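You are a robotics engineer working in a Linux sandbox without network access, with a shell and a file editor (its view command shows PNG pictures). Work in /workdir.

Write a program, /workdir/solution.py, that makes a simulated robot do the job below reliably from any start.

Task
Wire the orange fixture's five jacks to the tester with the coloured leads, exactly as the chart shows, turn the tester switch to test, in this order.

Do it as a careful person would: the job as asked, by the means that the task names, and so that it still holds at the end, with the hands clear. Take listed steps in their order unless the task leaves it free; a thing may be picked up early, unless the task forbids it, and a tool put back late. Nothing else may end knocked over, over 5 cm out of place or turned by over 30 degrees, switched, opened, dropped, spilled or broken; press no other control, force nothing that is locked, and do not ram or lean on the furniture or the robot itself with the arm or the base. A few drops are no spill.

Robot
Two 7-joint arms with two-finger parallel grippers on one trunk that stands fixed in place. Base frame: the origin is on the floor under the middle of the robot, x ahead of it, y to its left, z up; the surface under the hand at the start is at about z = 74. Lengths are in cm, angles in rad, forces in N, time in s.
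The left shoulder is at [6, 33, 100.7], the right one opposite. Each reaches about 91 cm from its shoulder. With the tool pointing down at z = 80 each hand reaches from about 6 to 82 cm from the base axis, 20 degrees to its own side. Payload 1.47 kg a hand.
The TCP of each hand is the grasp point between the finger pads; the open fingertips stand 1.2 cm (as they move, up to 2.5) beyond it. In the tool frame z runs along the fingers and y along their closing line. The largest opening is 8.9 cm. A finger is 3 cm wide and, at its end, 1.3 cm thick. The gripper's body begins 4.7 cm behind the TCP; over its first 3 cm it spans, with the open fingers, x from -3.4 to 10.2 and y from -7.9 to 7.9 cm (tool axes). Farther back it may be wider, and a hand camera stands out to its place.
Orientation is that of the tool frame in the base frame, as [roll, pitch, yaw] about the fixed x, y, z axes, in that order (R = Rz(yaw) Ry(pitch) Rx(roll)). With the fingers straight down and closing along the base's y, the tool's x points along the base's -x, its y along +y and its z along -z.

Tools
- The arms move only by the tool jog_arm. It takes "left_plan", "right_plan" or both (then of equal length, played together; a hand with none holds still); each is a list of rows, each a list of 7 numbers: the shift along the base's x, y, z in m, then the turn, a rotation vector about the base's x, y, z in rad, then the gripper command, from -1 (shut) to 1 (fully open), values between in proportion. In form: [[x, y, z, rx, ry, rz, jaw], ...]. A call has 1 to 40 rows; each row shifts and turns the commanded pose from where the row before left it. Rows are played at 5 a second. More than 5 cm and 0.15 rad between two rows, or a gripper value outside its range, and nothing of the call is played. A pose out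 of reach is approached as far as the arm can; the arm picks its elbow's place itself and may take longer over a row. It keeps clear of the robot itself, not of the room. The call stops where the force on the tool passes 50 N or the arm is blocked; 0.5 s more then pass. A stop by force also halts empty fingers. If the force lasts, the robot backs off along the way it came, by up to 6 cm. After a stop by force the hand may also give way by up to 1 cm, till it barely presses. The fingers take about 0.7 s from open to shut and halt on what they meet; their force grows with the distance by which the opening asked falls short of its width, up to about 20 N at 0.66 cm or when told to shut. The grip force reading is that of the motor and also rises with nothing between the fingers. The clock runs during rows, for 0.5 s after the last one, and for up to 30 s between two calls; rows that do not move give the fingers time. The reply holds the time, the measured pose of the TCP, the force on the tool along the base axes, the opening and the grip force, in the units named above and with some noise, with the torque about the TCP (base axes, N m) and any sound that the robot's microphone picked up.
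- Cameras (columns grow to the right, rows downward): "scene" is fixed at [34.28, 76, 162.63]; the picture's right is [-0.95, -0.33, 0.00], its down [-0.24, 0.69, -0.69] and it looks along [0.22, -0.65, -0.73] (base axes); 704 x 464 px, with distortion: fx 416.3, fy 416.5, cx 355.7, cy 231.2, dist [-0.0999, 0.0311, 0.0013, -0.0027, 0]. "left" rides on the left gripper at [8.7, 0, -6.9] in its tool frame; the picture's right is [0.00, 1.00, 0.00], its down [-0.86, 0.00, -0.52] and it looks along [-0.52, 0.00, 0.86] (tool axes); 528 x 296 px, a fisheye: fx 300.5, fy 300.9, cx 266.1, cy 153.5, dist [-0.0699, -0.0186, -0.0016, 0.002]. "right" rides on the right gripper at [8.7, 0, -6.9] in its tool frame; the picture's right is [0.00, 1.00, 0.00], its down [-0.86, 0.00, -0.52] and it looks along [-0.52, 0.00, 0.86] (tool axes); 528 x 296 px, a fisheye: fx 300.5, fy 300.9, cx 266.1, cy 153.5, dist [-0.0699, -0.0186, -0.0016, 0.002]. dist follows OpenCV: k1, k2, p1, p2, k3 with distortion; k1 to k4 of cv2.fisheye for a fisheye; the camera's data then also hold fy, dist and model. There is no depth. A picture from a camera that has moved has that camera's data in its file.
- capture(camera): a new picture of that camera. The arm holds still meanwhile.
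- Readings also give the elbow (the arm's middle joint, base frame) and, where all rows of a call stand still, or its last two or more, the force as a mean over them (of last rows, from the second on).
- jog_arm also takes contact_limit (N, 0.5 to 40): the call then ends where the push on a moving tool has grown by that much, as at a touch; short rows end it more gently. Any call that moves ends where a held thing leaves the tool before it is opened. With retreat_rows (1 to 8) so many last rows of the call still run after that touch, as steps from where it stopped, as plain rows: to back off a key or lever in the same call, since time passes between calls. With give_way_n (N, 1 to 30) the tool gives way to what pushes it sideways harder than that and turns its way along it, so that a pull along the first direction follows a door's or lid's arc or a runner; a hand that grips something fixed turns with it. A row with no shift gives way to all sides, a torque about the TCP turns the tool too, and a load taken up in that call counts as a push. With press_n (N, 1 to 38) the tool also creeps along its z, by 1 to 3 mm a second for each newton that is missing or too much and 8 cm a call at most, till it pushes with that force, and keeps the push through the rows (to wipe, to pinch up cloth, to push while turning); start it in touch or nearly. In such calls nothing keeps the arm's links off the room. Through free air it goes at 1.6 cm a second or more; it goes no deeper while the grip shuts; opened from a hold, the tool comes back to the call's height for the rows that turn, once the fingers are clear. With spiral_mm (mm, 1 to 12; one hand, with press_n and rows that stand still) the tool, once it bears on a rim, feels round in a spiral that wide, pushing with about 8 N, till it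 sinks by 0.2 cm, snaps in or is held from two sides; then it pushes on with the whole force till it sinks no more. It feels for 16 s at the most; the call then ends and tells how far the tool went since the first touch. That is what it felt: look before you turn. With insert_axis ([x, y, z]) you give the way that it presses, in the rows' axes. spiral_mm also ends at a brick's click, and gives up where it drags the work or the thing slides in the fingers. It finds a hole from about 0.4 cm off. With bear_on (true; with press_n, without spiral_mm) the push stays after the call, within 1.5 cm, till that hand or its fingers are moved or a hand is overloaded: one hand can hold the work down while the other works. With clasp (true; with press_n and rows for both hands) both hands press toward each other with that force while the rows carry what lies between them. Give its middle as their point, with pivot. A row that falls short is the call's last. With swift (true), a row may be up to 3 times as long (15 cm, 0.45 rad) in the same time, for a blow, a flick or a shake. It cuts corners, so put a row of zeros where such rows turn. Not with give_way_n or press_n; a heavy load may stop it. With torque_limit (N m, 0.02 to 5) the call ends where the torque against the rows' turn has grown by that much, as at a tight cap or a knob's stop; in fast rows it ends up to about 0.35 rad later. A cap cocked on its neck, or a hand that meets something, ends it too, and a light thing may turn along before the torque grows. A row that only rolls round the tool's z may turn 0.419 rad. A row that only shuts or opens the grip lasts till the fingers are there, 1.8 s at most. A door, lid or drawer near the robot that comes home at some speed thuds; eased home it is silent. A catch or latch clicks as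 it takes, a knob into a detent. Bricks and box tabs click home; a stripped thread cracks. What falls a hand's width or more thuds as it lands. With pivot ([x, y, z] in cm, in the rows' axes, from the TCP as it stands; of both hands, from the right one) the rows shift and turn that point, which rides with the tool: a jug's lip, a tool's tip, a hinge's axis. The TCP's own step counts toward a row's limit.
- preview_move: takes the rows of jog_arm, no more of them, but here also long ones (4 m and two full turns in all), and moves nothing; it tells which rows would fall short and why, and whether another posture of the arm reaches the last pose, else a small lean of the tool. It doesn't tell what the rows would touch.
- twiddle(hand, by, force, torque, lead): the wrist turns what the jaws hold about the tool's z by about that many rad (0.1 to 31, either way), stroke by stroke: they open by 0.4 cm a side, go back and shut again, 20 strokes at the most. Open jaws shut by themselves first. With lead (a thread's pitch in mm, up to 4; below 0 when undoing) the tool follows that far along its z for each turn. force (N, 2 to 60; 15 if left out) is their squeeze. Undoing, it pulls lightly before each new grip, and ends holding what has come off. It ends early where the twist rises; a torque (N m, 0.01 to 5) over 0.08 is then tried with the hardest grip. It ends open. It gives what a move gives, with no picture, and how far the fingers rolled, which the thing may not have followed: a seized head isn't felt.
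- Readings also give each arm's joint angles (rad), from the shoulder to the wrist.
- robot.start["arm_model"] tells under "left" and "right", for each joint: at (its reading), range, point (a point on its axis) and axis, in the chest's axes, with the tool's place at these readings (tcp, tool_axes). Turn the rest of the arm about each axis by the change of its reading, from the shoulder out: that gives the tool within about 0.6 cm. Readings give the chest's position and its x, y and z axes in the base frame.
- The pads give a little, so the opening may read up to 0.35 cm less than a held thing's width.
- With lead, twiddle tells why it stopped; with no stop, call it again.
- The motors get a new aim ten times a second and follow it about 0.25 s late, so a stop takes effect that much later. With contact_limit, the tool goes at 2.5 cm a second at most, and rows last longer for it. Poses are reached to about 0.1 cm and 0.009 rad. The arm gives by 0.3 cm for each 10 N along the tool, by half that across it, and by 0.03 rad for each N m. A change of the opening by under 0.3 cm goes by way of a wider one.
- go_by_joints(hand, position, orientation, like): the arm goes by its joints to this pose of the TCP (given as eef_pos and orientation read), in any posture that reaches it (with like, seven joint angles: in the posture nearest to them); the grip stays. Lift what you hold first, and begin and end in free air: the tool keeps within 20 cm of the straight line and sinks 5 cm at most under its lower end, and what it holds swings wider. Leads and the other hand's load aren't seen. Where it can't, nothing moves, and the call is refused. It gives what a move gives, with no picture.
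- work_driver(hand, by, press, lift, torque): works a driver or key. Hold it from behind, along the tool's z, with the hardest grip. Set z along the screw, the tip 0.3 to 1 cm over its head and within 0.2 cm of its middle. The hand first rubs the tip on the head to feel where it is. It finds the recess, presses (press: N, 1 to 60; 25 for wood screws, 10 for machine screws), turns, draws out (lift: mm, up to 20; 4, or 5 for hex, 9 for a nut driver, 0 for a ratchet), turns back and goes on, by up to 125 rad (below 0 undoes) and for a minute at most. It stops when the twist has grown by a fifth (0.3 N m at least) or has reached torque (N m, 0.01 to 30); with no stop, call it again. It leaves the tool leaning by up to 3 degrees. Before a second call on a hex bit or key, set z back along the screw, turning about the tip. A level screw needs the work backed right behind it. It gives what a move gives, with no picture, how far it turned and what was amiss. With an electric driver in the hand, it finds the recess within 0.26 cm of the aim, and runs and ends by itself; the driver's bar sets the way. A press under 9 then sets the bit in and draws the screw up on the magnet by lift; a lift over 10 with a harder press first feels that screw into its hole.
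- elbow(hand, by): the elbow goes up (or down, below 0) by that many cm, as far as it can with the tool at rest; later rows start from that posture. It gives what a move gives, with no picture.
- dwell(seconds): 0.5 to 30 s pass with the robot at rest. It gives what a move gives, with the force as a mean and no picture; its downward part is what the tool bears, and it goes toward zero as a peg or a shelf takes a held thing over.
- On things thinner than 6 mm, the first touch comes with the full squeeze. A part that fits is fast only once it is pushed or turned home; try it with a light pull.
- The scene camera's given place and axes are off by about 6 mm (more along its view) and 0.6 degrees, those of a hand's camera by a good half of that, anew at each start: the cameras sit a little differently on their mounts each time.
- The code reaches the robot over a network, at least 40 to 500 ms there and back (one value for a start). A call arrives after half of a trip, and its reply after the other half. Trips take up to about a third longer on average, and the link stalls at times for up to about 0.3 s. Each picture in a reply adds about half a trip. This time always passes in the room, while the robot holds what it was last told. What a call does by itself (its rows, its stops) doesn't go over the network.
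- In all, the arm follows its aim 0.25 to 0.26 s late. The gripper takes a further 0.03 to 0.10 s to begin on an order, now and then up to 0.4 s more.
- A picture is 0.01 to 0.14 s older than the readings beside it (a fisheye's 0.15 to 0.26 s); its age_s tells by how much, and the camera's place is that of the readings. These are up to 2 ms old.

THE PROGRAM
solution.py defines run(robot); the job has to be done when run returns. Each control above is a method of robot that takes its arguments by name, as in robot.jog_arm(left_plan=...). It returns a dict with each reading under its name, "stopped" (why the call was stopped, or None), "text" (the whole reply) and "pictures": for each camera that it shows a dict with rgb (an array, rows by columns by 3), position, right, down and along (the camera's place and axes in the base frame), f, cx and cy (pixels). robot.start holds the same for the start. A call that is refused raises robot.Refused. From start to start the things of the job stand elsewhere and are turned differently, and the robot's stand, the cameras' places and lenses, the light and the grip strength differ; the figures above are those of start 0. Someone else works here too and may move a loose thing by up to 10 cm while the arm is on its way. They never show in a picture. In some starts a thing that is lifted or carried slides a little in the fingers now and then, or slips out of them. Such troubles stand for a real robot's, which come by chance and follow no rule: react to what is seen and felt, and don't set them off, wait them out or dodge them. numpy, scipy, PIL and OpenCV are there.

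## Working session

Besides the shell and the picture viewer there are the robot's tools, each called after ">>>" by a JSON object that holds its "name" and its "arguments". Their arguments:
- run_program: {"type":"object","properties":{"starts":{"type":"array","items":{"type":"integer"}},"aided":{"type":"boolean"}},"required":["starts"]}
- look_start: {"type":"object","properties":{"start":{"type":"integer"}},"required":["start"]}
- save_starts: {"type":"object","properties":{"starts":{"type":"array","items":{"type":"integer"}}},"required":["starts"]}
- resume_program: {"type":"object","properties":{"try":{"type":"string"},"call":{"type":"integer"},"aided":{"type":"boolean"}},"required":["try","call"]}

Start 0 reads:
time: 0.0
left_eef_pos: [36.69, 13.59, 115.84]
left_orientation: [3.142, 0.0, 3.141]
left_wrist_force: [0.3, -0.1, -0.2]
left_torque: [-0.03, -0.03, -0.02]
left_width: 8.86
left_grip_force: 0.1
left_joint angles: [1.168, -0.389, -0.447, 1.827, -0.166, 1.667, -2.407]
left_elbow: [5.45, 39.93, 129.39]
right_eef_pos: [37.65, -10.72, 110.06]
right_orientation: [-3.142, 0.0, -3.141]
right_wrist_force: [0.8, 0.3, -0.4]
right_torque: [-0.04, 0.04, 0.03]
right_width: 8.85
right_grip_force: 0.1
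right_joint angles: [0.944, -0.316, -0.272, 1.965, -0.084, 1.482, -2.449]
right_elbow: [4.47, -37.21, 129.95]
chest position: [0.0, 0.0, 100.7]
chest axes: [[1.0, 0.0004, 0.0], [-0.0004, 1.0, 0.0], [0.0, 0.0, 1.0]]
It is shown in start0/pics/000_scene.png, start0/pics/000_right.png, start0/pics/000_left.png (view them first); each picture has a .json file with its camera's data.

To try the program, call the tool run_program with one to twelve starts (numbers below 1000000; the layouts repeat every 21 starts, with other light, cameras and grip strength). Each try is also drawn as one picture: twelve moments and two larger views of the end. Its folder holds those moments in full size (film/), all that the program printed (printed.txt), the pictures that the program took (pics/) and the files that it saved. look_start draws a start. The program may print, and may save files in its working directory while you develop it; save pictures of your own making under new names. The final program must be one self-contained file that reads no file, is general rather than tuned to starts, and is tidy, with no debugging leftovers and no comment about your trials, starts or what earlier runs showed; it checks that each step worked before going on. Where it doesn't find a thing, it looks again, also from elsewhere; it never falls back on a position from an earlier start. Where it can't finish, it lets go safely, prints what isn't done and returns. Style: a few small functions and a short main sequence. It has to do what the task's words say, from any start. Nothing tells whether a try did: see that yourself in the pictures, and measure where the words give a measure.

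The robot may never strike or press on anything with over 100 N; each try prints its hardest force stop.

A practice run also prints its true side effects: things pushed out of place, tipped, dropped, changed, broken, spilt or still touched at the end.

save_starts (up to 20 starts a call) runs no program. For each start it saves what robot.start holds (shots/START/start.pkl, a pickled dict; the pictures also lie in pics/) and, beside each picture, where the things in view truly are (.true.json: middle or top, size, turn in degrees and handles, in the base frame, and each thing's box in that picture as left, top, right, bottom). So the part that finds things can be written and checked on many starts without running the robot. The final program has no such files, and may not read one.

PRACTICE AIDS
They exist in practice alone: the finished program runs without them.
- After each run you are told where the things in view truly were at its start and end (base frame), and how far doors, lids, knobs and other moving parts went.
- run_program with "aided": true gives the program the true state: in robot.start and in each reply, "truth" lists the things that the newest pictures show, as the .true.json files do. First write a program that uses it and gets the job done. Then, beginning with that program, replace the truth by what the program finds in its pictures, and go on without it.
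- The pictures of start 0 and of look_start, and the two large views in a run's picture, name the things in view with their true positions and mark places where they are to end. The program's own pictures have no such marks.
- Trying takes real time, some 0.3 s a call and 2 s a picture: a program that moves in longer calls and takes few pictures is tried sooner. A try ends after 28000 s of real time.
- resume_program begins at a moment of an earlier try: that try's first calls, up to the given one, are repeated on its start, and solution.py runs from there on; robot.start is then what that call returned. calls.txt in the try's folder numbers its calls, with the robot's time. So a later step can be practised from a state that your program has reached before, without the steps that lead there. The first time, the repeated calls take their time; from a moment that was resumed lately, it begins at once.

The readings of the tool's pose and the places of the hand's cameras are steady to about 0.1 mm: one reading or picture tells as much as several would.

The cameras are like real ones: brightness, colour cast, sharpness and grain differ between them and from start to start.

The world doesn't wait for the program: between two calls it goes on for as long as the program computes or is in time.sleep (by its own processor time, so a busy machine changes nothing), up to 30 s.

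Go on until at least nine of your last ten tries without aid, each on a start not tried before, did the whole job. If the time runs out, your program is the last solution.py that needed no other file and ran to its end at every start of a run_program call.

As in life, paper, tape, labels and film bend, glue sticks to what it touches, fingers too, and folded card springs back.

```bash
cd /workdir; ls -laR . | head -50; cat start0/pics/*.json; nproc; free -g; python3 -c "import cv2, numpy, scipy; print(cv2.__version__, numpy.__version__, scipy.__version__)"
```

```text
.:
total 16
drwxr-xr-x  4 agent agent 4096 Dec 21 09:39 .
drwxr-xr-x 22 root  root  4096 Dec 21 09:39 ..
drwxr-xr-x  2 agent agent 4096 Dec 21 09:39 pics
drwxr-xr-x  3 agent agent 4096 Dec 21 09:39 start0

./pics:
total 8
drwxr-xr-x 2 agent agent 4096 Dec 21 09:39 .
drwxr-xr-x 4 agent agent 4096 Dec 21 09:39 ..

./start0:
total 12
drwxr-xr-x 3 agent agent 4096 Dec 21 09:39 .
drwxr-xr-x 4 agent agent 4096 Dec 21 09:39 ..
drwxr-xr-x 2 agent agent 4096 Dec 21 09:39 pics

./start0/pics:
total 920
drwxr-xr-x 2 agent agent   4096 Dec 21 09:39 .
drwxr-xr-x 3 agent agent   4096 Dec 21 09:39 ..
-rw-r--r-- 1 agent agent    271 Jan  1  1970 000_left.json
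-rw-r--r-- 1 agent agent 227446 Jan  1  1970 000_left.png
-rw-r--r-- 1 agent agent    272 Jan  1  1970 000_right.json
-rw-r--r-- 1 agent agent 228365 Jan  1  1970 000_right.png
-rw-r--r-- 1 agent agent    274 Jan  1  1970 000_scene.json
-rw-r--r-- 1 agent agent 462816 Jan  1  1970 000_scene.png
{"position": [28.13, 13.57, 122.82], "right": [-0.0012, 1.0, -0.0022], "down": [0.8556, 0.0021, 0.5176], "along": [0.5176, -0.0012, -0.8556], "f": 300.5, "cx": 266.1, "cy": 153.5, "fy": 300.9, "dist": [-0.0699, -0.0186, -0.0016, 0.002], "model": "fisheye", "age_s": 0.24}{"position": [28.97, -10.84, 117.03], "right": [-0.0014, 1.0, -0.0015], "down": [0.8555, 0.002, 0.5177], "along": [0.5177, -0.0005, -0.8555], "f": 300.5, "cx": 266.1, "cy": 153.5, "fy": 300.9, "dist": [-0.0699, -0.0186, -0.0016, 0.002], "model": "fisheye", "age_s": 0.202}{"position": [34.28, 76.0, 162.63], "right": [-0.9457, -0.3251, 0.0], "down": [-0.2361, 0.6867, -0.6876], "along": [0.2235, -0.6502, -0.7261], "f": 416.3, "cx": 355.7, "cy": 231.2, "fy": 416.5, "dist": [-0.0999, 0.0311, 0.0013, -0.0027, 0], "model": "radial", "age_s": 0.09}2
               total        used        free      shared  buff/cache   available
Mem:               3           0           3           0           0           3
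Swap:              0           0           0
4.12.0 2.3.5 1.16.1
```

View /workdir/start0/pics/000_scene.png

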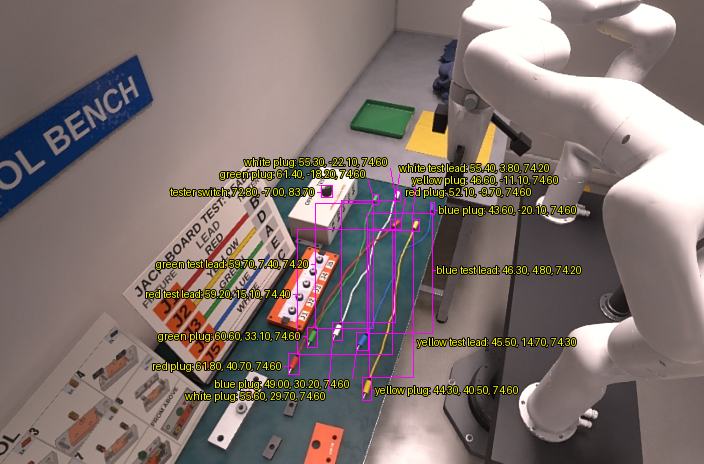

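View /workdir/start0/pics/000_right.png

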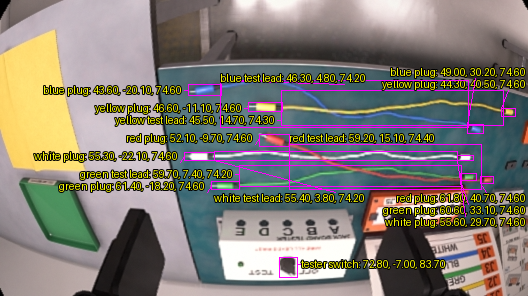

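View /workdir/start0/pics/000_left.png

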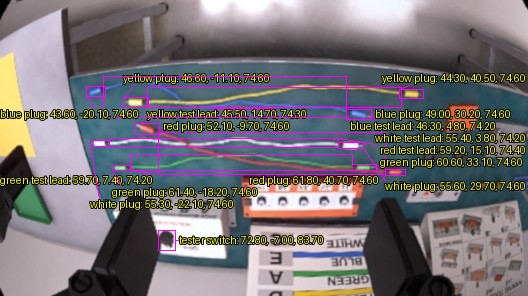

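>>> {"name": "save_starts", "arguments": {"starts": [0,1,2,3,4,5,6,7,8,9,10,11,12,13,14,15,16,17,18,19]}}

```text
shots/0: start.pkl, pics/000_scene.true.json, pics/000_right.true.json, pics/000_left.true.json
shots/1: start.pkl, pics/000_scene.true.json, pics/000_right.true.json, pics/000_left.true.json
shots/2: start.pkl, pics/000_scene.true.json, pics/000_right.true.json, pics/000_left.true.json
shots/3: start.pkl, pics/000_scene.true.json, pics/000_right.true.json, pics/000_left.true.json
shots/4: start.pkl, pics/000_scene.true.json, pics/000_right.true.json, pics/000_left.true.json
shots/5: start.pkl, pics/000_scene.true.json, pics/000_right.true.json, pics/000_left.true.json
shots/6: start.pkl, pics/000_scene.true.json, pics/000_right.true.json, pics/000_left.true.json
shots/7: start.pkl, pics/000_scene.true.json, pics/000_right.true.json, pics/000_left.true.json
shots/8: start.pkl, pics/000_scene.true.json, pics/000_right.true.json, pics/000_left.true.json
shots/9: start.pkl, pics/000_scene.true.json, pics/000_right.true.json, pics/000_left.true.json
shots/10: start.pkl, pics/000_scene.true.json, pics/000_right.true.json, pics/000_left.true.json
shots/11: start.pkl, pics/000_scene.true.json, pics/000_right.true.json, pics/000_left.true.json
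shots/12: start.pkl, pics/000_scene.true.json, pics/000_right.true.json, pics/000_left.true.json
shots/13: start.pkl, pics/000_scene.true.json, pics/000_right.true.json, pics/000_left.true.json
shots/14: start.pkl, pics/000_scene.true.json, pics/000_right.true.json, pics/000_left.true.json
shots/15: start.pkl, pics/000_scene.true.json, pics/000_right.true.json, pics/000_left.true.json
shots/16: start.pkl, pics/000_scene.true.json, pics/000_right.true.json, pics/000_left.true.json
shots/17: start.pkl, pics/000_scene.true.json, pics/000_right.true.json, pics/000_left.true.json
shots/18: start.pkl, pics/000_scene.true.json, pics/000_right.true.json, pics/000_left.true.json
shots/19: start.pkl, pics/000_scene.true.json, pics/000_right.true.json, pics/000_left.true.json
```

```bash
cd /workdir; ls -R shots/0; cat shots/0/pics/000_scene.true.json; echo; cat shots/0/pics/000_left.true.json; python3 -c "
import pickle
d=pickle.load(open('shots/0/start.pkl','rb'))
for k,v in d.items():
    if k=='pictures':
        for c,p in v.items(): print(c,{a:(b if a!='rgb' else b.shape) for a,b in p.items()})
    else: print(k,repr(v))
"; pip list 2>/dev/null; fc-list | head
```

```text
shots/0:
pics
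start.pkl

shots/0/pics:
000_left.json
000_left.png
000_left.true.json
000_right.json
000_right.png
000_right.true.json
000_scene.json
000_scene.png
000_scene.true.json
{"time_s": 0.0, "things": [{"name": "red test lead", "centre": [59.2, 15.1, 74.4], "corners": [[53.0, -7.4, 74.6], [53.0, -7.4, 74.6], [61.8, 38.3, 74.6], [61.8, 38.3, 74.6]], "top_z": 74.7, "box": [297, 229, 392, 354]}, {"name": "red plug", "centre": [61.8, 40.7, 74.6], "size": [1.2, 1.2, 5.2], "yaw": 0.0, "tilt": 90, "foot_top_z": [73.9, 75.3], "box": [288, 353, 299, 374]}, {"name": "red plug", "centre": [52.1, -9.7, 74.6], "size": [1.2, 1.2, 5.2], "yaw": 158.0, "tilt": 90, "foot_top_z": [73.9, 75.3], "box": [390, 219, 401, 229]}, {"name": "yellow test lead", "centre": [45.5, 14.7, 74.3], "corners": [[44.4, 38.1, 74.6], [46.7, -8.7, 74.6], [46.7, -8.7, 74.6], [44.4, 38.1, 74.6]], "top_z": 74.6, "box": [369, 230, 413, 377]}, {"name": "yellow plug", "centre": [44.3, 40.5, 74.6], "size": [1.2, 1.2, 5.2], "yaw": -178.0, "tilt": 90, "foot_top_z": [73.9, 75.3], "box": [362, 377, 371, 400]}, {"name": "yellow plug", "centre": [46.6, -11.1, 74.6], "size": [1.2, 1.2, 5.2], "yaw": -5.0, "tilt": 90, "foot_top_z": [73.9, 75.4], "box": [412, 219, 419, 231]}, {"name": "green test lead", "centre": [59.7, 7.4, 74.2], "corners": [[60.5, 30.7, 74.6], [61.4, -15.8, 74.6], [61.4, -15.8, 74.6], [60.5, 30.7, 74.6]], "top_z": 74.6, "box": [315, 203, 373, 328]}, {"name": "green plug", "centre": [60.6, 33.1, 74.6], "size": [1.2, 1.2, 5.2], "yaw": -1.0, "tilt": 90, "foot_top_z": [73.9, 75.3], "box": [307, 327, 317, 347]}, {"name": "green plug", "centre": [61.4, -18.2, 74.6], "size": [1.2, 1.2, 5.2], "yaw": -179.0, "tilt": 90, "foot_top_z": [73.9, 75.3], "box": [372, 194, 378, 204]}, {"name": "blue test lead", "centre": [46.3, 4.8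, 74.2], "corners": [[43.2, -17.8, 74.6], [43.2, -17.8, 74.6], [48.6, 27.9, 74.6], [48.6, 27.9, 74.6]], "top_z": 74.6, "box": [367, 213, 432, 333]}, {"name": "blue plug", "centre": [49.0, 30.2, 74.6], "size": [1.2, 1.2, 5.2], "yaw": -10.0, "tilt": 90, "foot_top_z": [74.0, 75.3], "box": [356, 332, 368, 350]}, {"name": "blue plug", "centre": [43.6, -20.1, 74.6], "size": [1.2, 1.2, 5.2], "yaw": -171.0, "tilt": 90, "foot_top_z": [74.0, 75.3], "box": [430, 202, 434, 214]}, {"name": "white test lead", "centre": [55.4, 3.8, 74.2], "corners": [[55.6, 27.3, 74.6], [55.3, -19.7, 74.6], [55.3, -19.7, 74.6], [55.6, 27.3, 74.6]], "top_z": 74.6, "box": [341, 200, 395, 322]}, {"name": "white plug", "centre": [55.6, 29.7, 74.6], "size": [1.2, 1.2, 5.2], "yaw": -1.0, "tilt": 90, "foot_top_z": [74.0, 75.2], "box": [332, 322, 342, 340]}, {"name": "white plug", "centre": [55.3, -22.1, 74.6], "size": [1.2, 1.2, 5.2], "yaw": -1.0, "tilt": 90, "foot_top_z": [74.0, 75.2], "box": [394, 190, 400, 201]}, {"name": "tester switch", "centre": [72.8, -7.0, 83.7], "handles": [[72.8, -7.0, 84.3]], "moves": "turns", "axis": [0.0, 0.0, -1.0], "pivot": [72.8, -7.0, 82.5], "now": 0.0, "shut_open": [0.0, 90.0], "box": [321, 185, 332, 197]}]}
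{"time_s": 0.0, "things": [{"name": "red test lead", "centre": [59.2, 15.1, 74.4], "corners": [[53.0, -7.4, 74.6], [53.0, -7.4, 74.6], [61.8, 38.3, 74.6], [61.8, 38.3, 74.6]], "top_z": 74.7, "box": [158, 132, 385, 174]}, {"name": "red plug", "centre": [61.8, 40.7, 74.6], "size": [1.2, 1.2, 5.2], "yaw": 0.0, "tilt": 90, "foot_top_z": [73.9, 75.3], "box": [385, 169, 405, 175]}, {"name": "red plug", "centre": [52.1, -9.7, 74.6], "size": [1.2, 1.2, 5.2], "yaw": 158.0, "tilt": 90, "foot_top_z": [73.9, 75.3], "box": [135, 123, 159, 134]}, {"name": "yellow test lead", "centre": [45.5, 14.7, 74.3], "corners": [[44.4, 38.1, 74.6], [46.7, -8.7, 74.6], [46.7, -8.7, 74.6], [44.4, 38.1, 74.6]], "top_z": 74.6, "box": [147, 87, 401, 107]}, {"name": "yellow plug", "centre": [44.3, 40.5, 74.6], "size": [1.2, 1.2, 5.2], "yaw": -178.0, "tilt": 90, "foot_top_z": [73.9, 75.3], "box": [399, 89, 423, 98]}, {"name": "yellow plug", "centre": [46.6, -11.1, 74.6], "size": [1.2, 1.2, 5.2], "yaw": -5.0, "tilt": 90, "foot_top_z": [73.9, 75.4], "box": [123, 97, 148, 107]}, {"name": "green test lead", "centre": [59.7, 7.4, 74.2], "corners": [[60.5, 30.7, 74.6], [61.4, -15.8, 74.6], [61.4, -15.8, 74.6], [60.5, 30.7, 74.6]], "top_z": 74.6, "box": [130, 154, 352, 170]}, {"name": "green plug", "centre": [60.6, 33.1, 74.6], "size": [1.2, 1.2, 5.2], "yaw": -1.0, "tilt": 90, "foot_top_z": [73.9, 75.3], "box": [352, 164, 376, 170]}, {"name": "green plug", "centre": [61.4, -18.2, 74.6], "size": [1.2, 1.2, 5.2], "yaw": -179.0, "tilt": 90, "foot_top_z": [73.9, 75.3], "box": [112, 165, 131, 170]}, {"name": "blue test lead", "centre": [46.3, 4.8, 74.2], "corners": [[43.2, -17.8, 74.6], [43.2, -17.8, 74.6], [48.6, 27.9, 74.6], [48.6, 27.9, 74.6]], "top_z": 74.6, "box": [103, 76, 346, 117]}, {"name": "blue plug", "centre":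 [49.0, 30.2, 74.6], "size": [1.2, 1.2, 5.2], "yaw": -10.0, "tilt": 90, "foot_top_z": [74.0, 75.3], "box": [346, 109, 371, 119]}, {"name": "blue plug", "centre": [43.6, -20.1, 74.6], "size": [1.2, 1.2, 5.2], "yaw": -171.0, "tilt": 90, "foot_top_z": [74.0, 75.3], "box": [86, 86, 105, 96]}, {"name": "white test lead", "centre": [55.4, 3.8, 74.2], "corners": [[55.6, 27.3, 74.6], [55.3, -19.7, 74.6], [55.3, -19.7, 74.6], [55.6, 27.3, 74.6]], "top_z": 74.6, "box": [109, 138, 338, 147]}, {"name": "white plug", "centre": [55.6, 29.7, 74.6], "size": [1.2, 1.2, 5.2], "yaw": -1.0, "tilt": 90, "foot_top_z": [74.0, 75.2], "box": [338, 142, 363, 148]}, {"name": "white plug", "centre": [55.3, -22.1, 74.6], "size": [1.2, 1.2, 5.2], "yaw": -1.0, "tilt": 90, "foot_top_z": [74.0, 75.2], "box": [90, 140, 109, 146]}, {"name": "tester switch", "centre": [72.8, -7.0, 83.7], "handles": [[72.8, -7.0, 84.3]], "moves": "turns", "axis": [0.0, 0.0, -1.0], "pivot": [72.8, -7.0, 82.5], "now": 0.0, "shut_open": [0.0, 90.0], "box": [158, 230, 175, 250]}]}stopped None
text 'time: 0.0\nleft_eef_pos: [36.69, 13.59, 115.84]\nleft_orientation: [3.142, 0.0, 3.141]\nleft_wrist_force: [0.3, -0.1, -0.2]\nleft_torque: [-0.03, -0.03, -0.02]\nleft_width: 8.86\nleft_grip_force: 0.1\nleft_joint angles: [1.168, -0.389, -0.447, 1.827, -0.166, 1.667, -2.407]\nleft_elbow: [5.45, 39.93, 129.39]\nright_eef_pos: [37.65, -10.72, 110.06]\nright_orientation: [-3.142, 0.0, -3.141]\nright_wrist_force: [0.8, 0.3, -0.4]\nright_torque: [-0.04, 0.04, 0.03]\nright_width: 8.85\nright_grip_force: 0.1\nright_joint angles: [0.944, -0.316, -0.272, 1.965, -0.084, 1.482, -2.449]\nright_elbow: [4.47, -37.21, 129.95]\nchest position: [0.0, 0.0, 100.7]\nchest axes: [[1.0, 0.0004, 0.0], [-0.0004, 1.0, 0.0], [0.0, 0.0, 1.0]]'
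time 0.0
left_eef_pos [36.69, 13.59, 115.84]
left_orientation [3.142, 0.0, 3.141]
left_wrist_force [0.3, -0.1, -0.2]
left_torque [-0.03, -0.03, -0.02]
left_width 8.86
left_grip_force 0.1
left_joint angles [1.168, -0.389, -0.447, 1.827, -0.166, 1.667, -2.407]
left_elbow [5.45, 39.93, 129.39]
right_eef_pos [37.65, -10.72, 110.06]
right_orientation [-3.142, 0.0, -3.141]
right_wrist_force [0.8, 0.3, -0.4]
right_torque [-0.04, 0.04, 0.03]
right_width 8.85
right_grip_force 0.1
right_joint angles [0.944, -0.316, -0.272, 1.965, -0.084, 1.482, -2.449]
right_elbow [4.47, -37.21, 129.95]
chest position [0.0, 0.0, 100.7]
chest axes [[1.0, 0.0004, 0.0], [-0.0004, 1.0, 0.0], [0.0, 0.0, 1.0]]
scene {'position': array([ 34.28,  76.  , 162.63]), 'right': array([-0.9457, -0.3251,  0.    ]), 'down': array([-0.2361,  0.6867, -0.6876]), 'along': array([ 0.2235, -0.6502, -0.7261]), 'f': 416.3, 'cx': 355.7, 'cy': 231.2, 'fy': 416.5, 'dist': array([-0.0999,  0.0311,  0.0013, -0.0027,  0.    ]), 'model': 'radial', 'age_s': 0.09, 'rgb': (464, 704, 3)}
right {'position': array([ 28.97, -10.84, 117.03]), 'right': array([-0.0014,  1.    , -0.0015]), 'down': array([0.8555, 0.002 , 0.5177]), 'along': array([ 5.177e-01, -5.000e-04, -8.555e-01]), 'f': 300.5, 'cx': 266.1, 'cy': 153.5, 'fy': 300.9, 'dist': array([-0.0699, -0.0186, -0.0016,  0.002 ]), 'model': 'fisheye', 'age_s': 0.202, 'rgb': (296, 528, 3)}
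left {'position': array([ 28.13,  13.57, 122.82]), 'right': array([-0.0012,  1.    , -0.0022]), 'down': array([0.8556, 0.0021, 0.5176]), 'along': array([ 0.5176, -0.0012, -0.8556]), 'f': 300.5, 'cx': 266.1, 'cy': 153.5, 'fy': 300.9, 'dist': array([-0.0699, -0.0186, -0.0016,  0.002 ]), 'model': 'fisheye', 'age_s': 0.24, 'rgb': (296, 528, 3)}
arm_model {'left': {'at': [1.16745, -0.38868, -0.44698, 1.82684, -0.16528, 1.66696, -2.40751], 'range': [[-3.05433, 3.05433], [-2.02458, 2.05949], [-3.05433, 3.05433], [-0.05236, 3.15905], [-3.05433, 3.05433], [-1.65806, 3.10669], [-3.05433, 3.05433]], 'point': [[6.0, 33.0, 0.0], [6.0, 33.0, 0.0], [1.64, 43.21, 27.11], [5.45, 40.08, 28.91], [31.07, 18.68, 39.81], [31.07, 18.68, 39.81], [36.71, 13.59, 30.12]], 'axis': [[0.0, 0.0, -1.0], [0.9198, 0.3925, 0.0], [0.1488, -0.3486, -0.9254], [0.6724, 0.7218, -0.1638], [-0.7391, 0.6667, -0.0962], [0.6698, 0.7425, 0.0], [-0.0002, 0.0001, 1.0]], 'slides': [False, False, False, False, False, False, False], 'tcp': [36.72, 13.59, 15.14], 'tool_axes': [[-1.0, -0.0001, -0.0002], [-0.0001, 1.0, -0.0001], [0.0002, -0.0001, -1.0]]}, 'right': {'at': [0.94492, -0.31608, -0.27245, 1.96559, -0.08412, 1.48161, -2.44887], 'range': [[-3.05433, 3.05433], [-2.02458, 2.05949], [-3.05433, 3.05433], [-0.05236, 3.15905], [-3.05433, 3.05433], [-1.65806, 3.10669], [-3.05433, 3.05433]], 'point': [[6.0, -33.0, 0.0], [6.0, -33.0, 0.0], [0.66, -40.38, 27.85], [4.62, -37.32, 29.42], [31.81, -15.59, 34.06], [31.81, -15.59, 34.06], [37.66, -10.73, 24.36]], 'axis': [[0.0, 0.0, 1.0], [-0.8105, 0.5857, 0.0], [-0.1821, -0.252, 0.9504], [-0.6308, 0.7714, 0.0837], [0.7663, 0.6363, -0.0891], [-0.6388, 0.7694, 0.0], [0.0, 0.0, -1.0]], 'slides': [False, False, False, False, False, False, False], 'tcp': [37.66, -10.73, 9.38], 'tool_axes':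 [[-1.0, -0.0003, 0.0], [-0.0003, 1.0, 0.0], [0.0, 0.0, -1.0]]}}bash: fc-list: command not found
```

```bash
cd /workdir; mkdir -p v; python3 -c "
import cv2,numpy as np
for s in (0,):
    for c in ('scene','left','right'):
        im=cv2.imread(f'shots/{s}/pics/000_{c}.png')
        if c!='scene': im=im[::-1,::-1]
        cv2.imwrite(f'v/{c}.png',cv2.resize(im,None,fx=2.5,fy=2.5,interpolation=cv2.INTER_CUBIC))
"
```

```text
(no output)
```

View /workdir/v/scene.png

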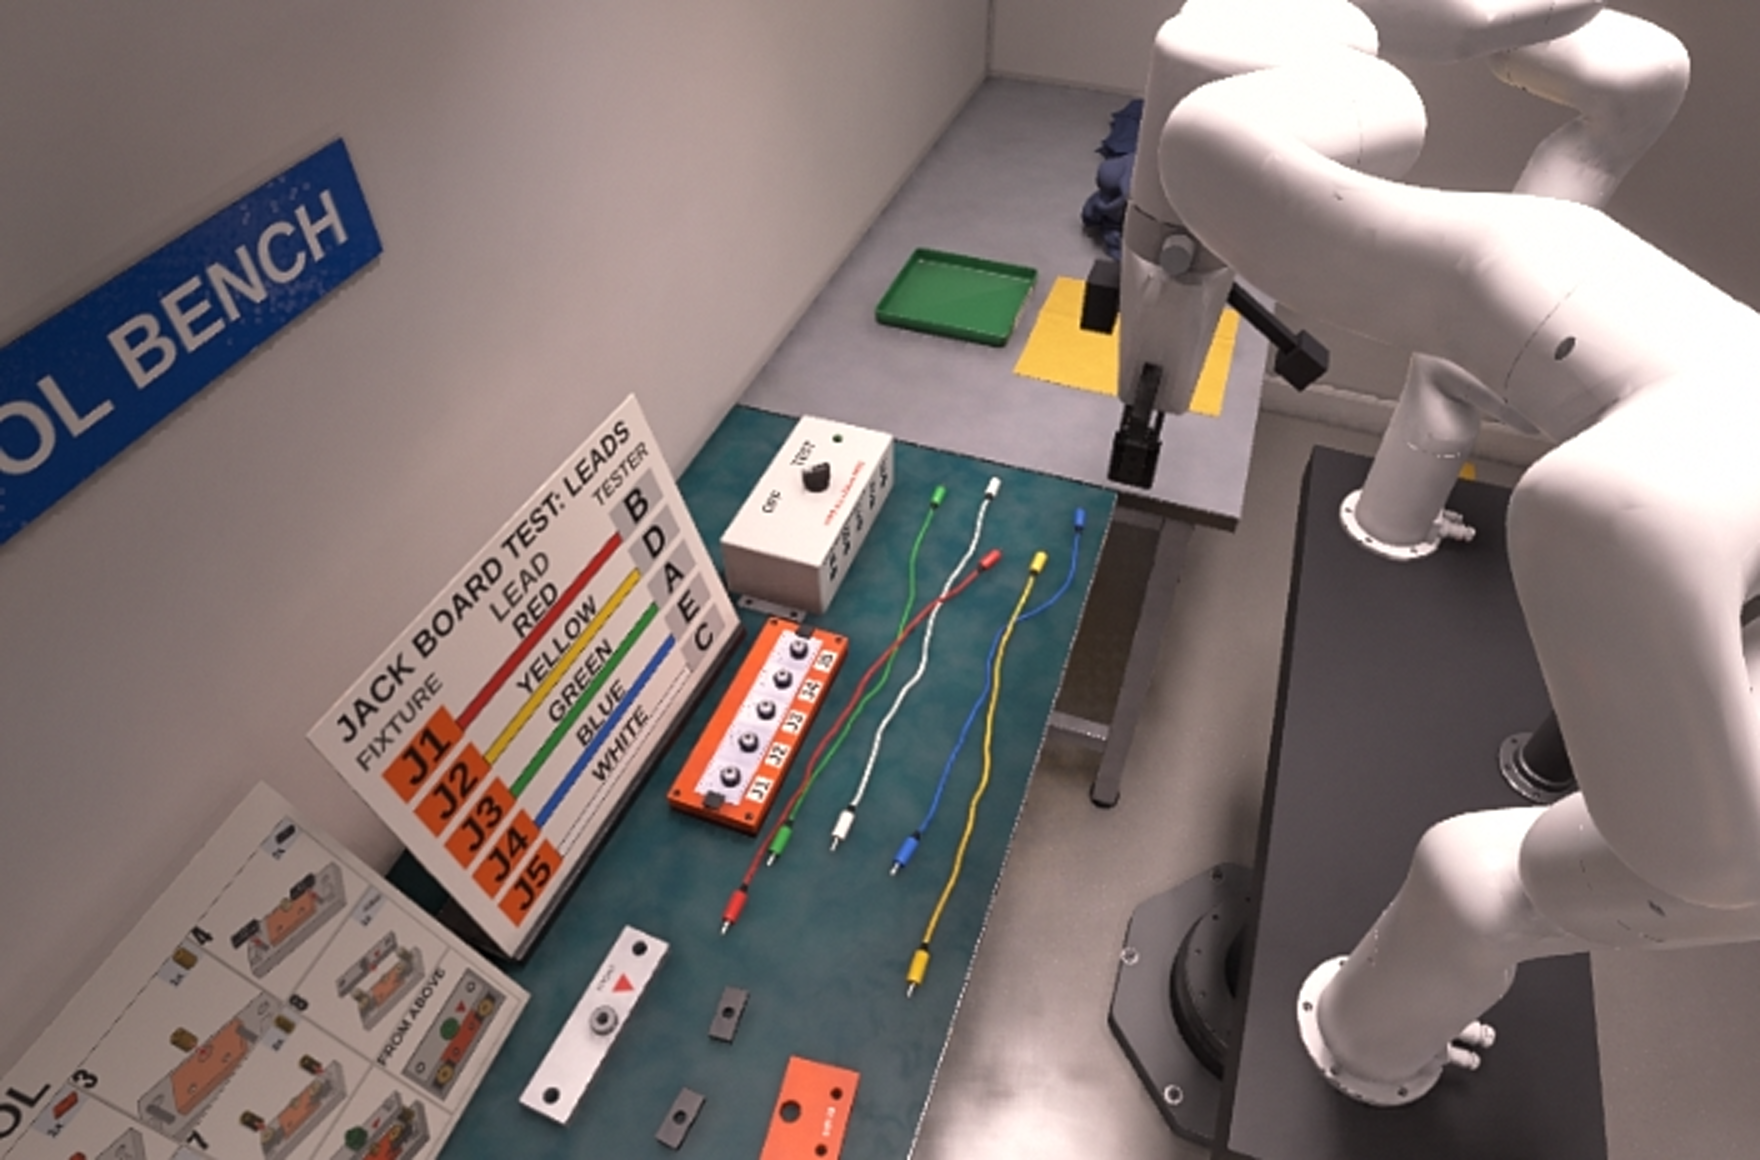

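View /workdir/v/right.png

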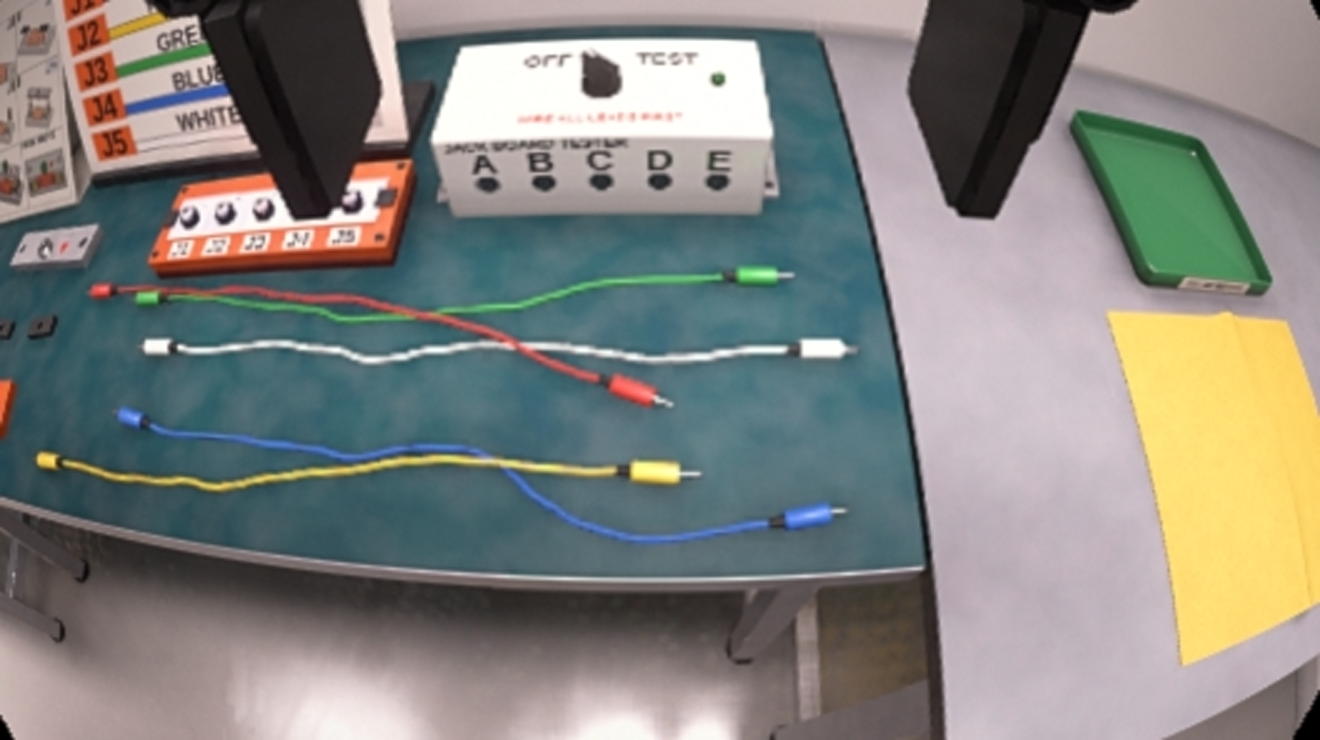

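```bash
cd /workdir; python3 -c "
import cv2,numpy as np
for g in range(4):
    ims=[]
    for s in range(g*5,g*5+5):
        im=cv2.imread(f'shots/{s}/pics/000_scene.png'); cv2.putText(im,str(s),(10,30),0,1,(0,255,255),2); ims.append(im)
    ims.append(np.zeros_like(im))
    cv2.imwrite(f'v/g{g}.png',np.vstack([np.hstack(ims[:3]),np.hstack(ims[3:])]))
"
python3 -c "
import json,pickle
for s in range(20):
    d=pickle.load(open(f'shots/{s}/start.pkl','rb'))
    T={}
    for c in ('scene','left','right'):
        for t in json.load(open(f'shots/{s}/pics/000_{c}.true.json'))['things']:
            T[(t['name'],tuple(t['centre']))]=t
    print(s,d['left_eef_pos'],d['right_eef_pos'],d['chest position'],d['pictures']['scene']['position'])
    print('   ',[(k[0].split()[0],k[1]) for k in T if 'lead' not in k[0]])
"
```

```text
0 [36.69, 13.59, 115.84] [37.65, -10.72, 110.06] [0.0, 0.0, 100.7] [ 34.28  76.   162.63]
    [('red', (61.8, 40.7, 74.6)), ('red', (52.1, -9.7, 74.6)), ('yellow', (44.3, 40.5, 74.6)), ('yellow', (46.6, -11.1, 74.6)), ('green', (60.6, 33.1, 74.6)), ('green', (61.4, -18.2, 74.6)), ('blue', (49.0, 30.2, 74.6)), ('blue', (43.6, -20.1, 74.6)), ('white', (55.6, 29.7, 74.6)), ('white', (55.3, -22.1, 74.6)), ('tester', (72.8, -7.0, 83.7))]
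1 [36.93, 13.01, 111.31] [35.59, -16.29, 117.46] [-0.0, 0.01, 100.7] [ 36.7    1.04 183.99]
    [('red', (61.6, 42.8, 74.6)), ('red', (57.5, -8.3, 74.6)), ('yellow', (52.3, 31.8, 74.6)), ('yellow', (45.3, -17.4, 74.6)), ('green', (59.1, 30.6, 74.6)), ('green', (62.5, -21.1, 74.6)), ('blue', (46.7, 37.2, 74.6)), ('blue', (50.9, -13.1, 74.6)), ('white', (56.1, 34.1, 74.6)), ('white', (56.1, -17.7, 74.6)), ('tester', (72.8, -7.0, 83.7))]
2 [35.88, 15.66, 114.6] [37.22, -12.14, 117.83] [0.01, -0.0, 100.7] [ 18.22 -54.09 150.5 ]
    [('red', (52.6, 31.7, 74.6)), ('red', (52.6, -20.1, 74.6)), ('yellow', (45.2, 40.6, 74.6)), ('yellow', (46.8, -10.8, 74.6)), ('green', (59.3, 37.6, 74.6)), ('green', (60.4, -14.2, 74.6)), ('blue', (47.2, 32.4, 74.6)), ('blue', (44.5, -19.0, 74.6)), ('white', (56.1, 34.1, 74.6)), ('white', (56.1, -17.7, 74.6)), ('tester', (72.8, -7.0, 83.7))]
3 [34.71, 18.12, 109.98] [37.51, -11.29, 119.75] [-0.0, -0.01, 100.71] [ 36.13 -56.37 153.12]
    [('red', (52.6, 31.7, 74.6)), ('red', (52.6, -20.1, 74.6)), ('yellow', (47.6, 40.2, 74.6)), ('yellow', (45.5, -11.5, 74.6)), ('green', (60.3, 36.0, 74.6)), ('green', (60.7, -15.8, 74.6)), ('blue', (49.8, 32.3, 74.6)), ('blue', (49.4, -19.5, 74.6)), ('white', (55.9, 28.9, 74.6)), ('white', (59.5, -22.8, 74.6)), ('tester', (72.8, -7.0, 83.7))]
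4 [38.37, 7.82, 119.42] [35.28, -17.0, 109.57] [-0.01, 0.0, 100.71] [ 36.45 -28.62 179.89]
    [('red', (49.5, 31.5, 74.6)), ('red', (59.3, -19.3, 74.6)), ('yellow', (38.2, 24.4, 74.6)), ('yellow', (41.4, -26.9, 74.6)), ('green', (55.5, 24.7, 74.6)), ('green', (58.6, -27.0, 74.6)), ('blue', (42.8, 24.7, 74.6)), ('blue', (38.1, -25.7, 74.6)), ('white', (56.7, 18.9, 74.8)), ('white', (48.1, -31.8, 74.6)), ('tester', (67.8, -17.0, 83.7))]
5 [36.83, 13.32, 114.51] [35.78, -15.92, 112.4] [-0.01, -0.0, 100.7] [  4.33 -76.85 230.45]
    [('red', (52.6, 31.7, 74.6)), ('red', (52.6, -20.1, 74.6)), ('yellow', (45.3, 38.6, 74.6)), ('yellow', (42.8, -13.1, 74.6)), ('green', (60.9, 39.8, 74.6)), ('green', (63.7, -11.9, 74.6)), ('blue', (48.1, 29.9, 74.6)), ('blue', (47.8, -21.9, 74.6)), ('white', (56.6, 29.3, 74.6)), ('white', (60.0, -22.3, 74.6)), ('tester', (72.8, -7.0, 83.7))]
6 [36.77, 13.44, 119.01] [36.28, -14.75, 112.88] [-0.01, -0.02, 100.7] [ 36.61  41.88 177.76]
    [('red', (52.3, 31.4, 74.6)), ('red', (52.3, -20.4, 74.6)), ('yellow', (48.6, 44.9, 74.6)), ('yellow', (50.7, -6.9, 74.6)), ('green', (60.1, 35.1, 74.6)), ('green', (61.9, -16.7, 74.6)), ('blue', (46.7, 36.6, 74.6)), ('blue', (48.9, -15.2, 74.6)), ('white', (56.9, 39.4, 74.6)), ('white', (57.6, -12.3, 74.6)), ('tester', (72.8, -7.0, 83.7))]
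7 [33.52, 20.27, 112.71] [37.85, -9.96, 120.12] [-0.0, 0.0, 100.69] [ 32.78  75.42 168.57]
    [('red', (47.6, 43.9, 74.6)), ('red', (47.4, -7.9, 74.6)), ('yellow', (47.4, 52.6, 74.6)), ('yellow', (43.0, 1.1, 74.6)), ('green', (54.4, 48.5, 74.6)), ('green', (58.1, -3.2, 74.6)), ('blue', (38.1, 39.1, 74.6)), ('blue', (41.7, -12.6, 74.6)), ('white', (51.1, 43.4, 74.6)), ('white', (51.0, -8.4, 74.6)), ('tester', (67.8, 3.0, 83.7))]
8 [35.15, 17.27, 114.16] [35.18, -17.19, 113.41] [0.01, 0.0, 100.69] [ 34.86  -6.03 182.83]
    [('red', (53.2, 32.0, 74.6)), ('red', (52.9, -19.8, 74.6)), ('yellow', (46.1, 36.5, 74.6)), ('yellow', (43.7, -15.2, 74.6)), ('green', (60.4, 40.2, 74.6)), ('green', (63.2, -11.5, 74.6)), ('blue', (49.8, 38.4, 74.6)), ('blue', (47.2, -13.3, 74.6)), ('white', (56.3, 32.5, 74.6)), ('white', (62.2, -19.0, 74.6)), ('tester', (72.8, -7.0, 83.7))]
9 [33.09, 20.93, 115.42] [38.4, -7.72, 116.47] [-0.01, -0.01, 100.69] [ 14.31  93.28 113.19]
    [('red', (47.6, 41.7, 74.6)), ('red', (47.6, -10.1, 74.6)), ('yellow', (40.6, 42.3, 74.6)), ('yellow', (40.3, -9.5, 74.6)), ('green', (55.5, 45.5, 74.6)), ('green', (60.1, -6.1, 74.6)), ('blue', (43.8, 44.6, 74.6)), ('blue', (43.2, -7.2, 74.6)), ('white', (51.1, 44.1, 74.6)), ('white', (51.1, -7.7, 74.6)), ('tester', (67.8, 3.0, 83.7))]
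10 [40.0, 23.29, 112.36] [36.67, -13.76, 117.98] [0.01, 0.0, 100.71] [ 30.8   -1.28 180.34]
    [('red', (52.6, 31.7, 74.6)), ('red', (52.6, -20.1, 74.6)), ('yellow', (44.9, 41.7, 74.6)), ('yellow', (45.9, -10.1, 74.6)), ('green', (58.9, 36.7, 74.6)), ('green', (60.6, -15.1, 74.6)), ('blue', (49.1, 30.6, 74.6)), ('blue', (48.7, -21.2, 74.6)), ('white', (56.0, 32.1, 74.6)), ('white', (55.6, -19.7, 74.6)), ('tester', (72.8, -7.0, 83.7))]
11 [34.37, 18.72, 119.16] [36.5, -14.18, 111.96] [0.01, -0.0, 100.69] [ -3.45  73.56 118.48]
    [('red', (56.5, 41.2, 74.6)), ('red', (64.1, -9.9, 74.6)), ('yellow', (45.2, 30.9, 74.6)), ('yellow', (44.2, -20.9, 74.6)), ('green', (59.4, 32.0, 74.6)), ('green', (62.3, -19.6, 74.6)), ('blue', (50.6, 35.9, 74.6)), ('blue', (48.2, -15.9, 74.6)), ('white', (56.1, 30.7, 74.6)), ('white', (57.9, -21.1, 74.6)), ('tester', (72.8, -7.0, 83.7))]
12 [36.4, 14.43, 111.9] [35.39, -16.75, 113.26] [-0.0, 0.01, 100.7] [ 38.14 -58.2  145.67]
    [('red', (52.6, 36.1, 74.6)), ('red', (52.6, -15.7, 74.6)), ('yellow', (43.0, 37.4, 74.6)), ('yellow', (44.5, -14.4, 74.6)), ('green', (62.6, 38.3, 74.6)), ('green', (60.8, -13.5, 74.6)), ('blue', (46.1, 36.7, 74.6)), ('blue', (49.6, -14.9, 74.6)), ('white', (57.1, 39.5, 74.6)), ('white', (66.6, -11.4, 74.6)), ('tester', (72.8, -7.0, 83.7))]
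13 [35.68, 16.14, 110.23] [36.53, -14.08, 117.7] [-0.01, -0.0, 100.71] [ 28.57  28.42 182.81]
    [('red', (54.1, 42.6, 74.6)), ('red', (65.8, -7.6, 74.6)), ('yellow', (43.9, 39.5, 74.6)), ('yellow', (50.5, -10.1, 74.6)), ('green', (60.6, 32.9, 74.6)), ('green', (60.3, -18.5, 74.6)), ('blue', (48.6, 28.4, 74.6)), ('blue', (44.5, -22.4, 74.6)), ('white', (54.3, 35.7, 74.6)), ('white', (55.7, -16.1, 74.6)), ('tester', (72.8, -7.0, 83.7))]
14 [36.42, 14.38, 114.96] [36.99, -12.78, 112.79] [-0.0, -0.0, 100.69] [ 36.84   5.14 185.69]
    [('red', (56.3, 42.1, 74.6)), ('red', (65.8, -8.7, 74.6)), ('yellow', (49.0, 45.0, 74.6)), ('yellow', (48.2, -6.2, 74.6)), ('green', (60.5, 32.1, 74.6)), ('green', (65.3, -19.3, 74.6)), ('blue', (52.2, 29.1, 74.6)), ('blue', (46.8, -21.4, 74.6)), ('white', (54.6, 29.3, 74.6)), ('white', (50.1, -22.3, 74.6)), ('tester', (72.8, -7.0, 83.7))]
15 [36.46, 14.28, 112.93] [36.82, -13.36, 112.0] [-0.02, 0.01, 100.7] [ 28.14  25.33 187.64]
    [('red', (52.3, 29.4, 74.6)), ('red', (53.2, -22.4, 74.6)), ('yellow', (44.1, 29.2, 74.6)), ('yellow', (44.5, -22.6, 74.6)), ('green', (60.7, 36.6, 74.6)), ('green', (63.1, -15.1, 74.6)), ('blue', (44.6, 36.7, 74.6)), ('blue', (47.6, -15.0, 74.6)), ('white', (57.3, 37.3, 74.6)), ('white', (55.0, -14.5, 74.6)), ('tester', (72.8, -7.0, 83.7))]
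16 [34.99, 17.55, 114.45] [35.65, -16.2, 115.08] [0.0, -0.0, 100.7] [ 33.38  18.79 190.34]
    [('red', (51.8, 42.7, 74.6)), ('red', (64.5, -7.4, 74.7)), ('yellow', (43.7, 30.2, 74.6)), ('yellow', (44.2, -21.6, 74.6)), ('green', (60.4, 31.9, 74.6)), ('green', (62.4, -19.8, 74.6)), ('blue', (48.0, 28.6, 74.6)), ('blue', (51.3, -23.1, 74.6)), ('white', (56.2, 31.0, 74.6)), ('white', (55.8, -20.8, 74.6)), ('tester', (72.8, -7.0, 83.7))]
17 [36.68, 13.71, 113.54] [36.52, -14.12, 115.37] [-0.01, 0.02, 100.7] [ 37.12 -17.01 179.34]
    [('red', (51.9, 33.5, 74.6)), ('red', (52.7, -17.8, 74.6)), ('yellow', (47.5, 45.2, 74.6)), ('yellow', (65.5, -2.6, 74.7)), ('green', (60.6, 31.3, 74.6)), ('green', (61.8, -20.5, 74.6)), ('blue', (46.8, 33.0, 74.6)), ('blue', (48.0, -18.6, 74.6)), ('white', (57.3, 32.9, 74.6)), ('white', (58.0, -18.9, 74.6)), ('tester', (72.8, -7.0, 83.7))]
18 [34.98, 17.57, 111.79] [37.09, -12.59, 120.16] [-0.01, -0.0, 100.71] [ 19.72 -53.27 144.51]
    [('red', (60.6, 39.0, 74.6)), ('red', (52.0, -11.8, 74.6)), ('yellow', (51.5, 41.7, 74.6)), ('yellow', (44.1, -9.1, 74.6)), ('green', (63.4, 32.3, 77.3)), ('green', (59.5, -18.9, 74.6)), ('blue', (47.4, 38.3, 74.6)), ('blue', (47.2, -12.7, 74.6)), ('white', (54.2, 32.8, 74.6)), ('white', (56.7, -18.6, 74.6)), ('tester', (72.8, -7.0, 83.7))]
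19 [36.95, 12.95, 111.24] [35.25, -17.03, 114.92] [0.01, 0.01, 100.68] [ 14.44  90.66 110.43]
    [('red', (56.7, 40.7, 74.6)), ('red', (64.9, -10.0, 74.6)), ('yellow', (42.8, 31.8, 74.6)), ('yellow', (42.4, -20.0, 74.6)), ('green', (60.7, 33.2, 74.6)), ('green', (60.2, -18.5, 74.6)), ('blue', (48.7, 34.4, 74.6)), ('blue', (49.7, -17.4, 74.6)), ('white', (54.6, 28.0, 74.6)), ('white', (64.2, -22.7, 74.6)), ('tester', (72.8, -7.0, 83.7))]
```

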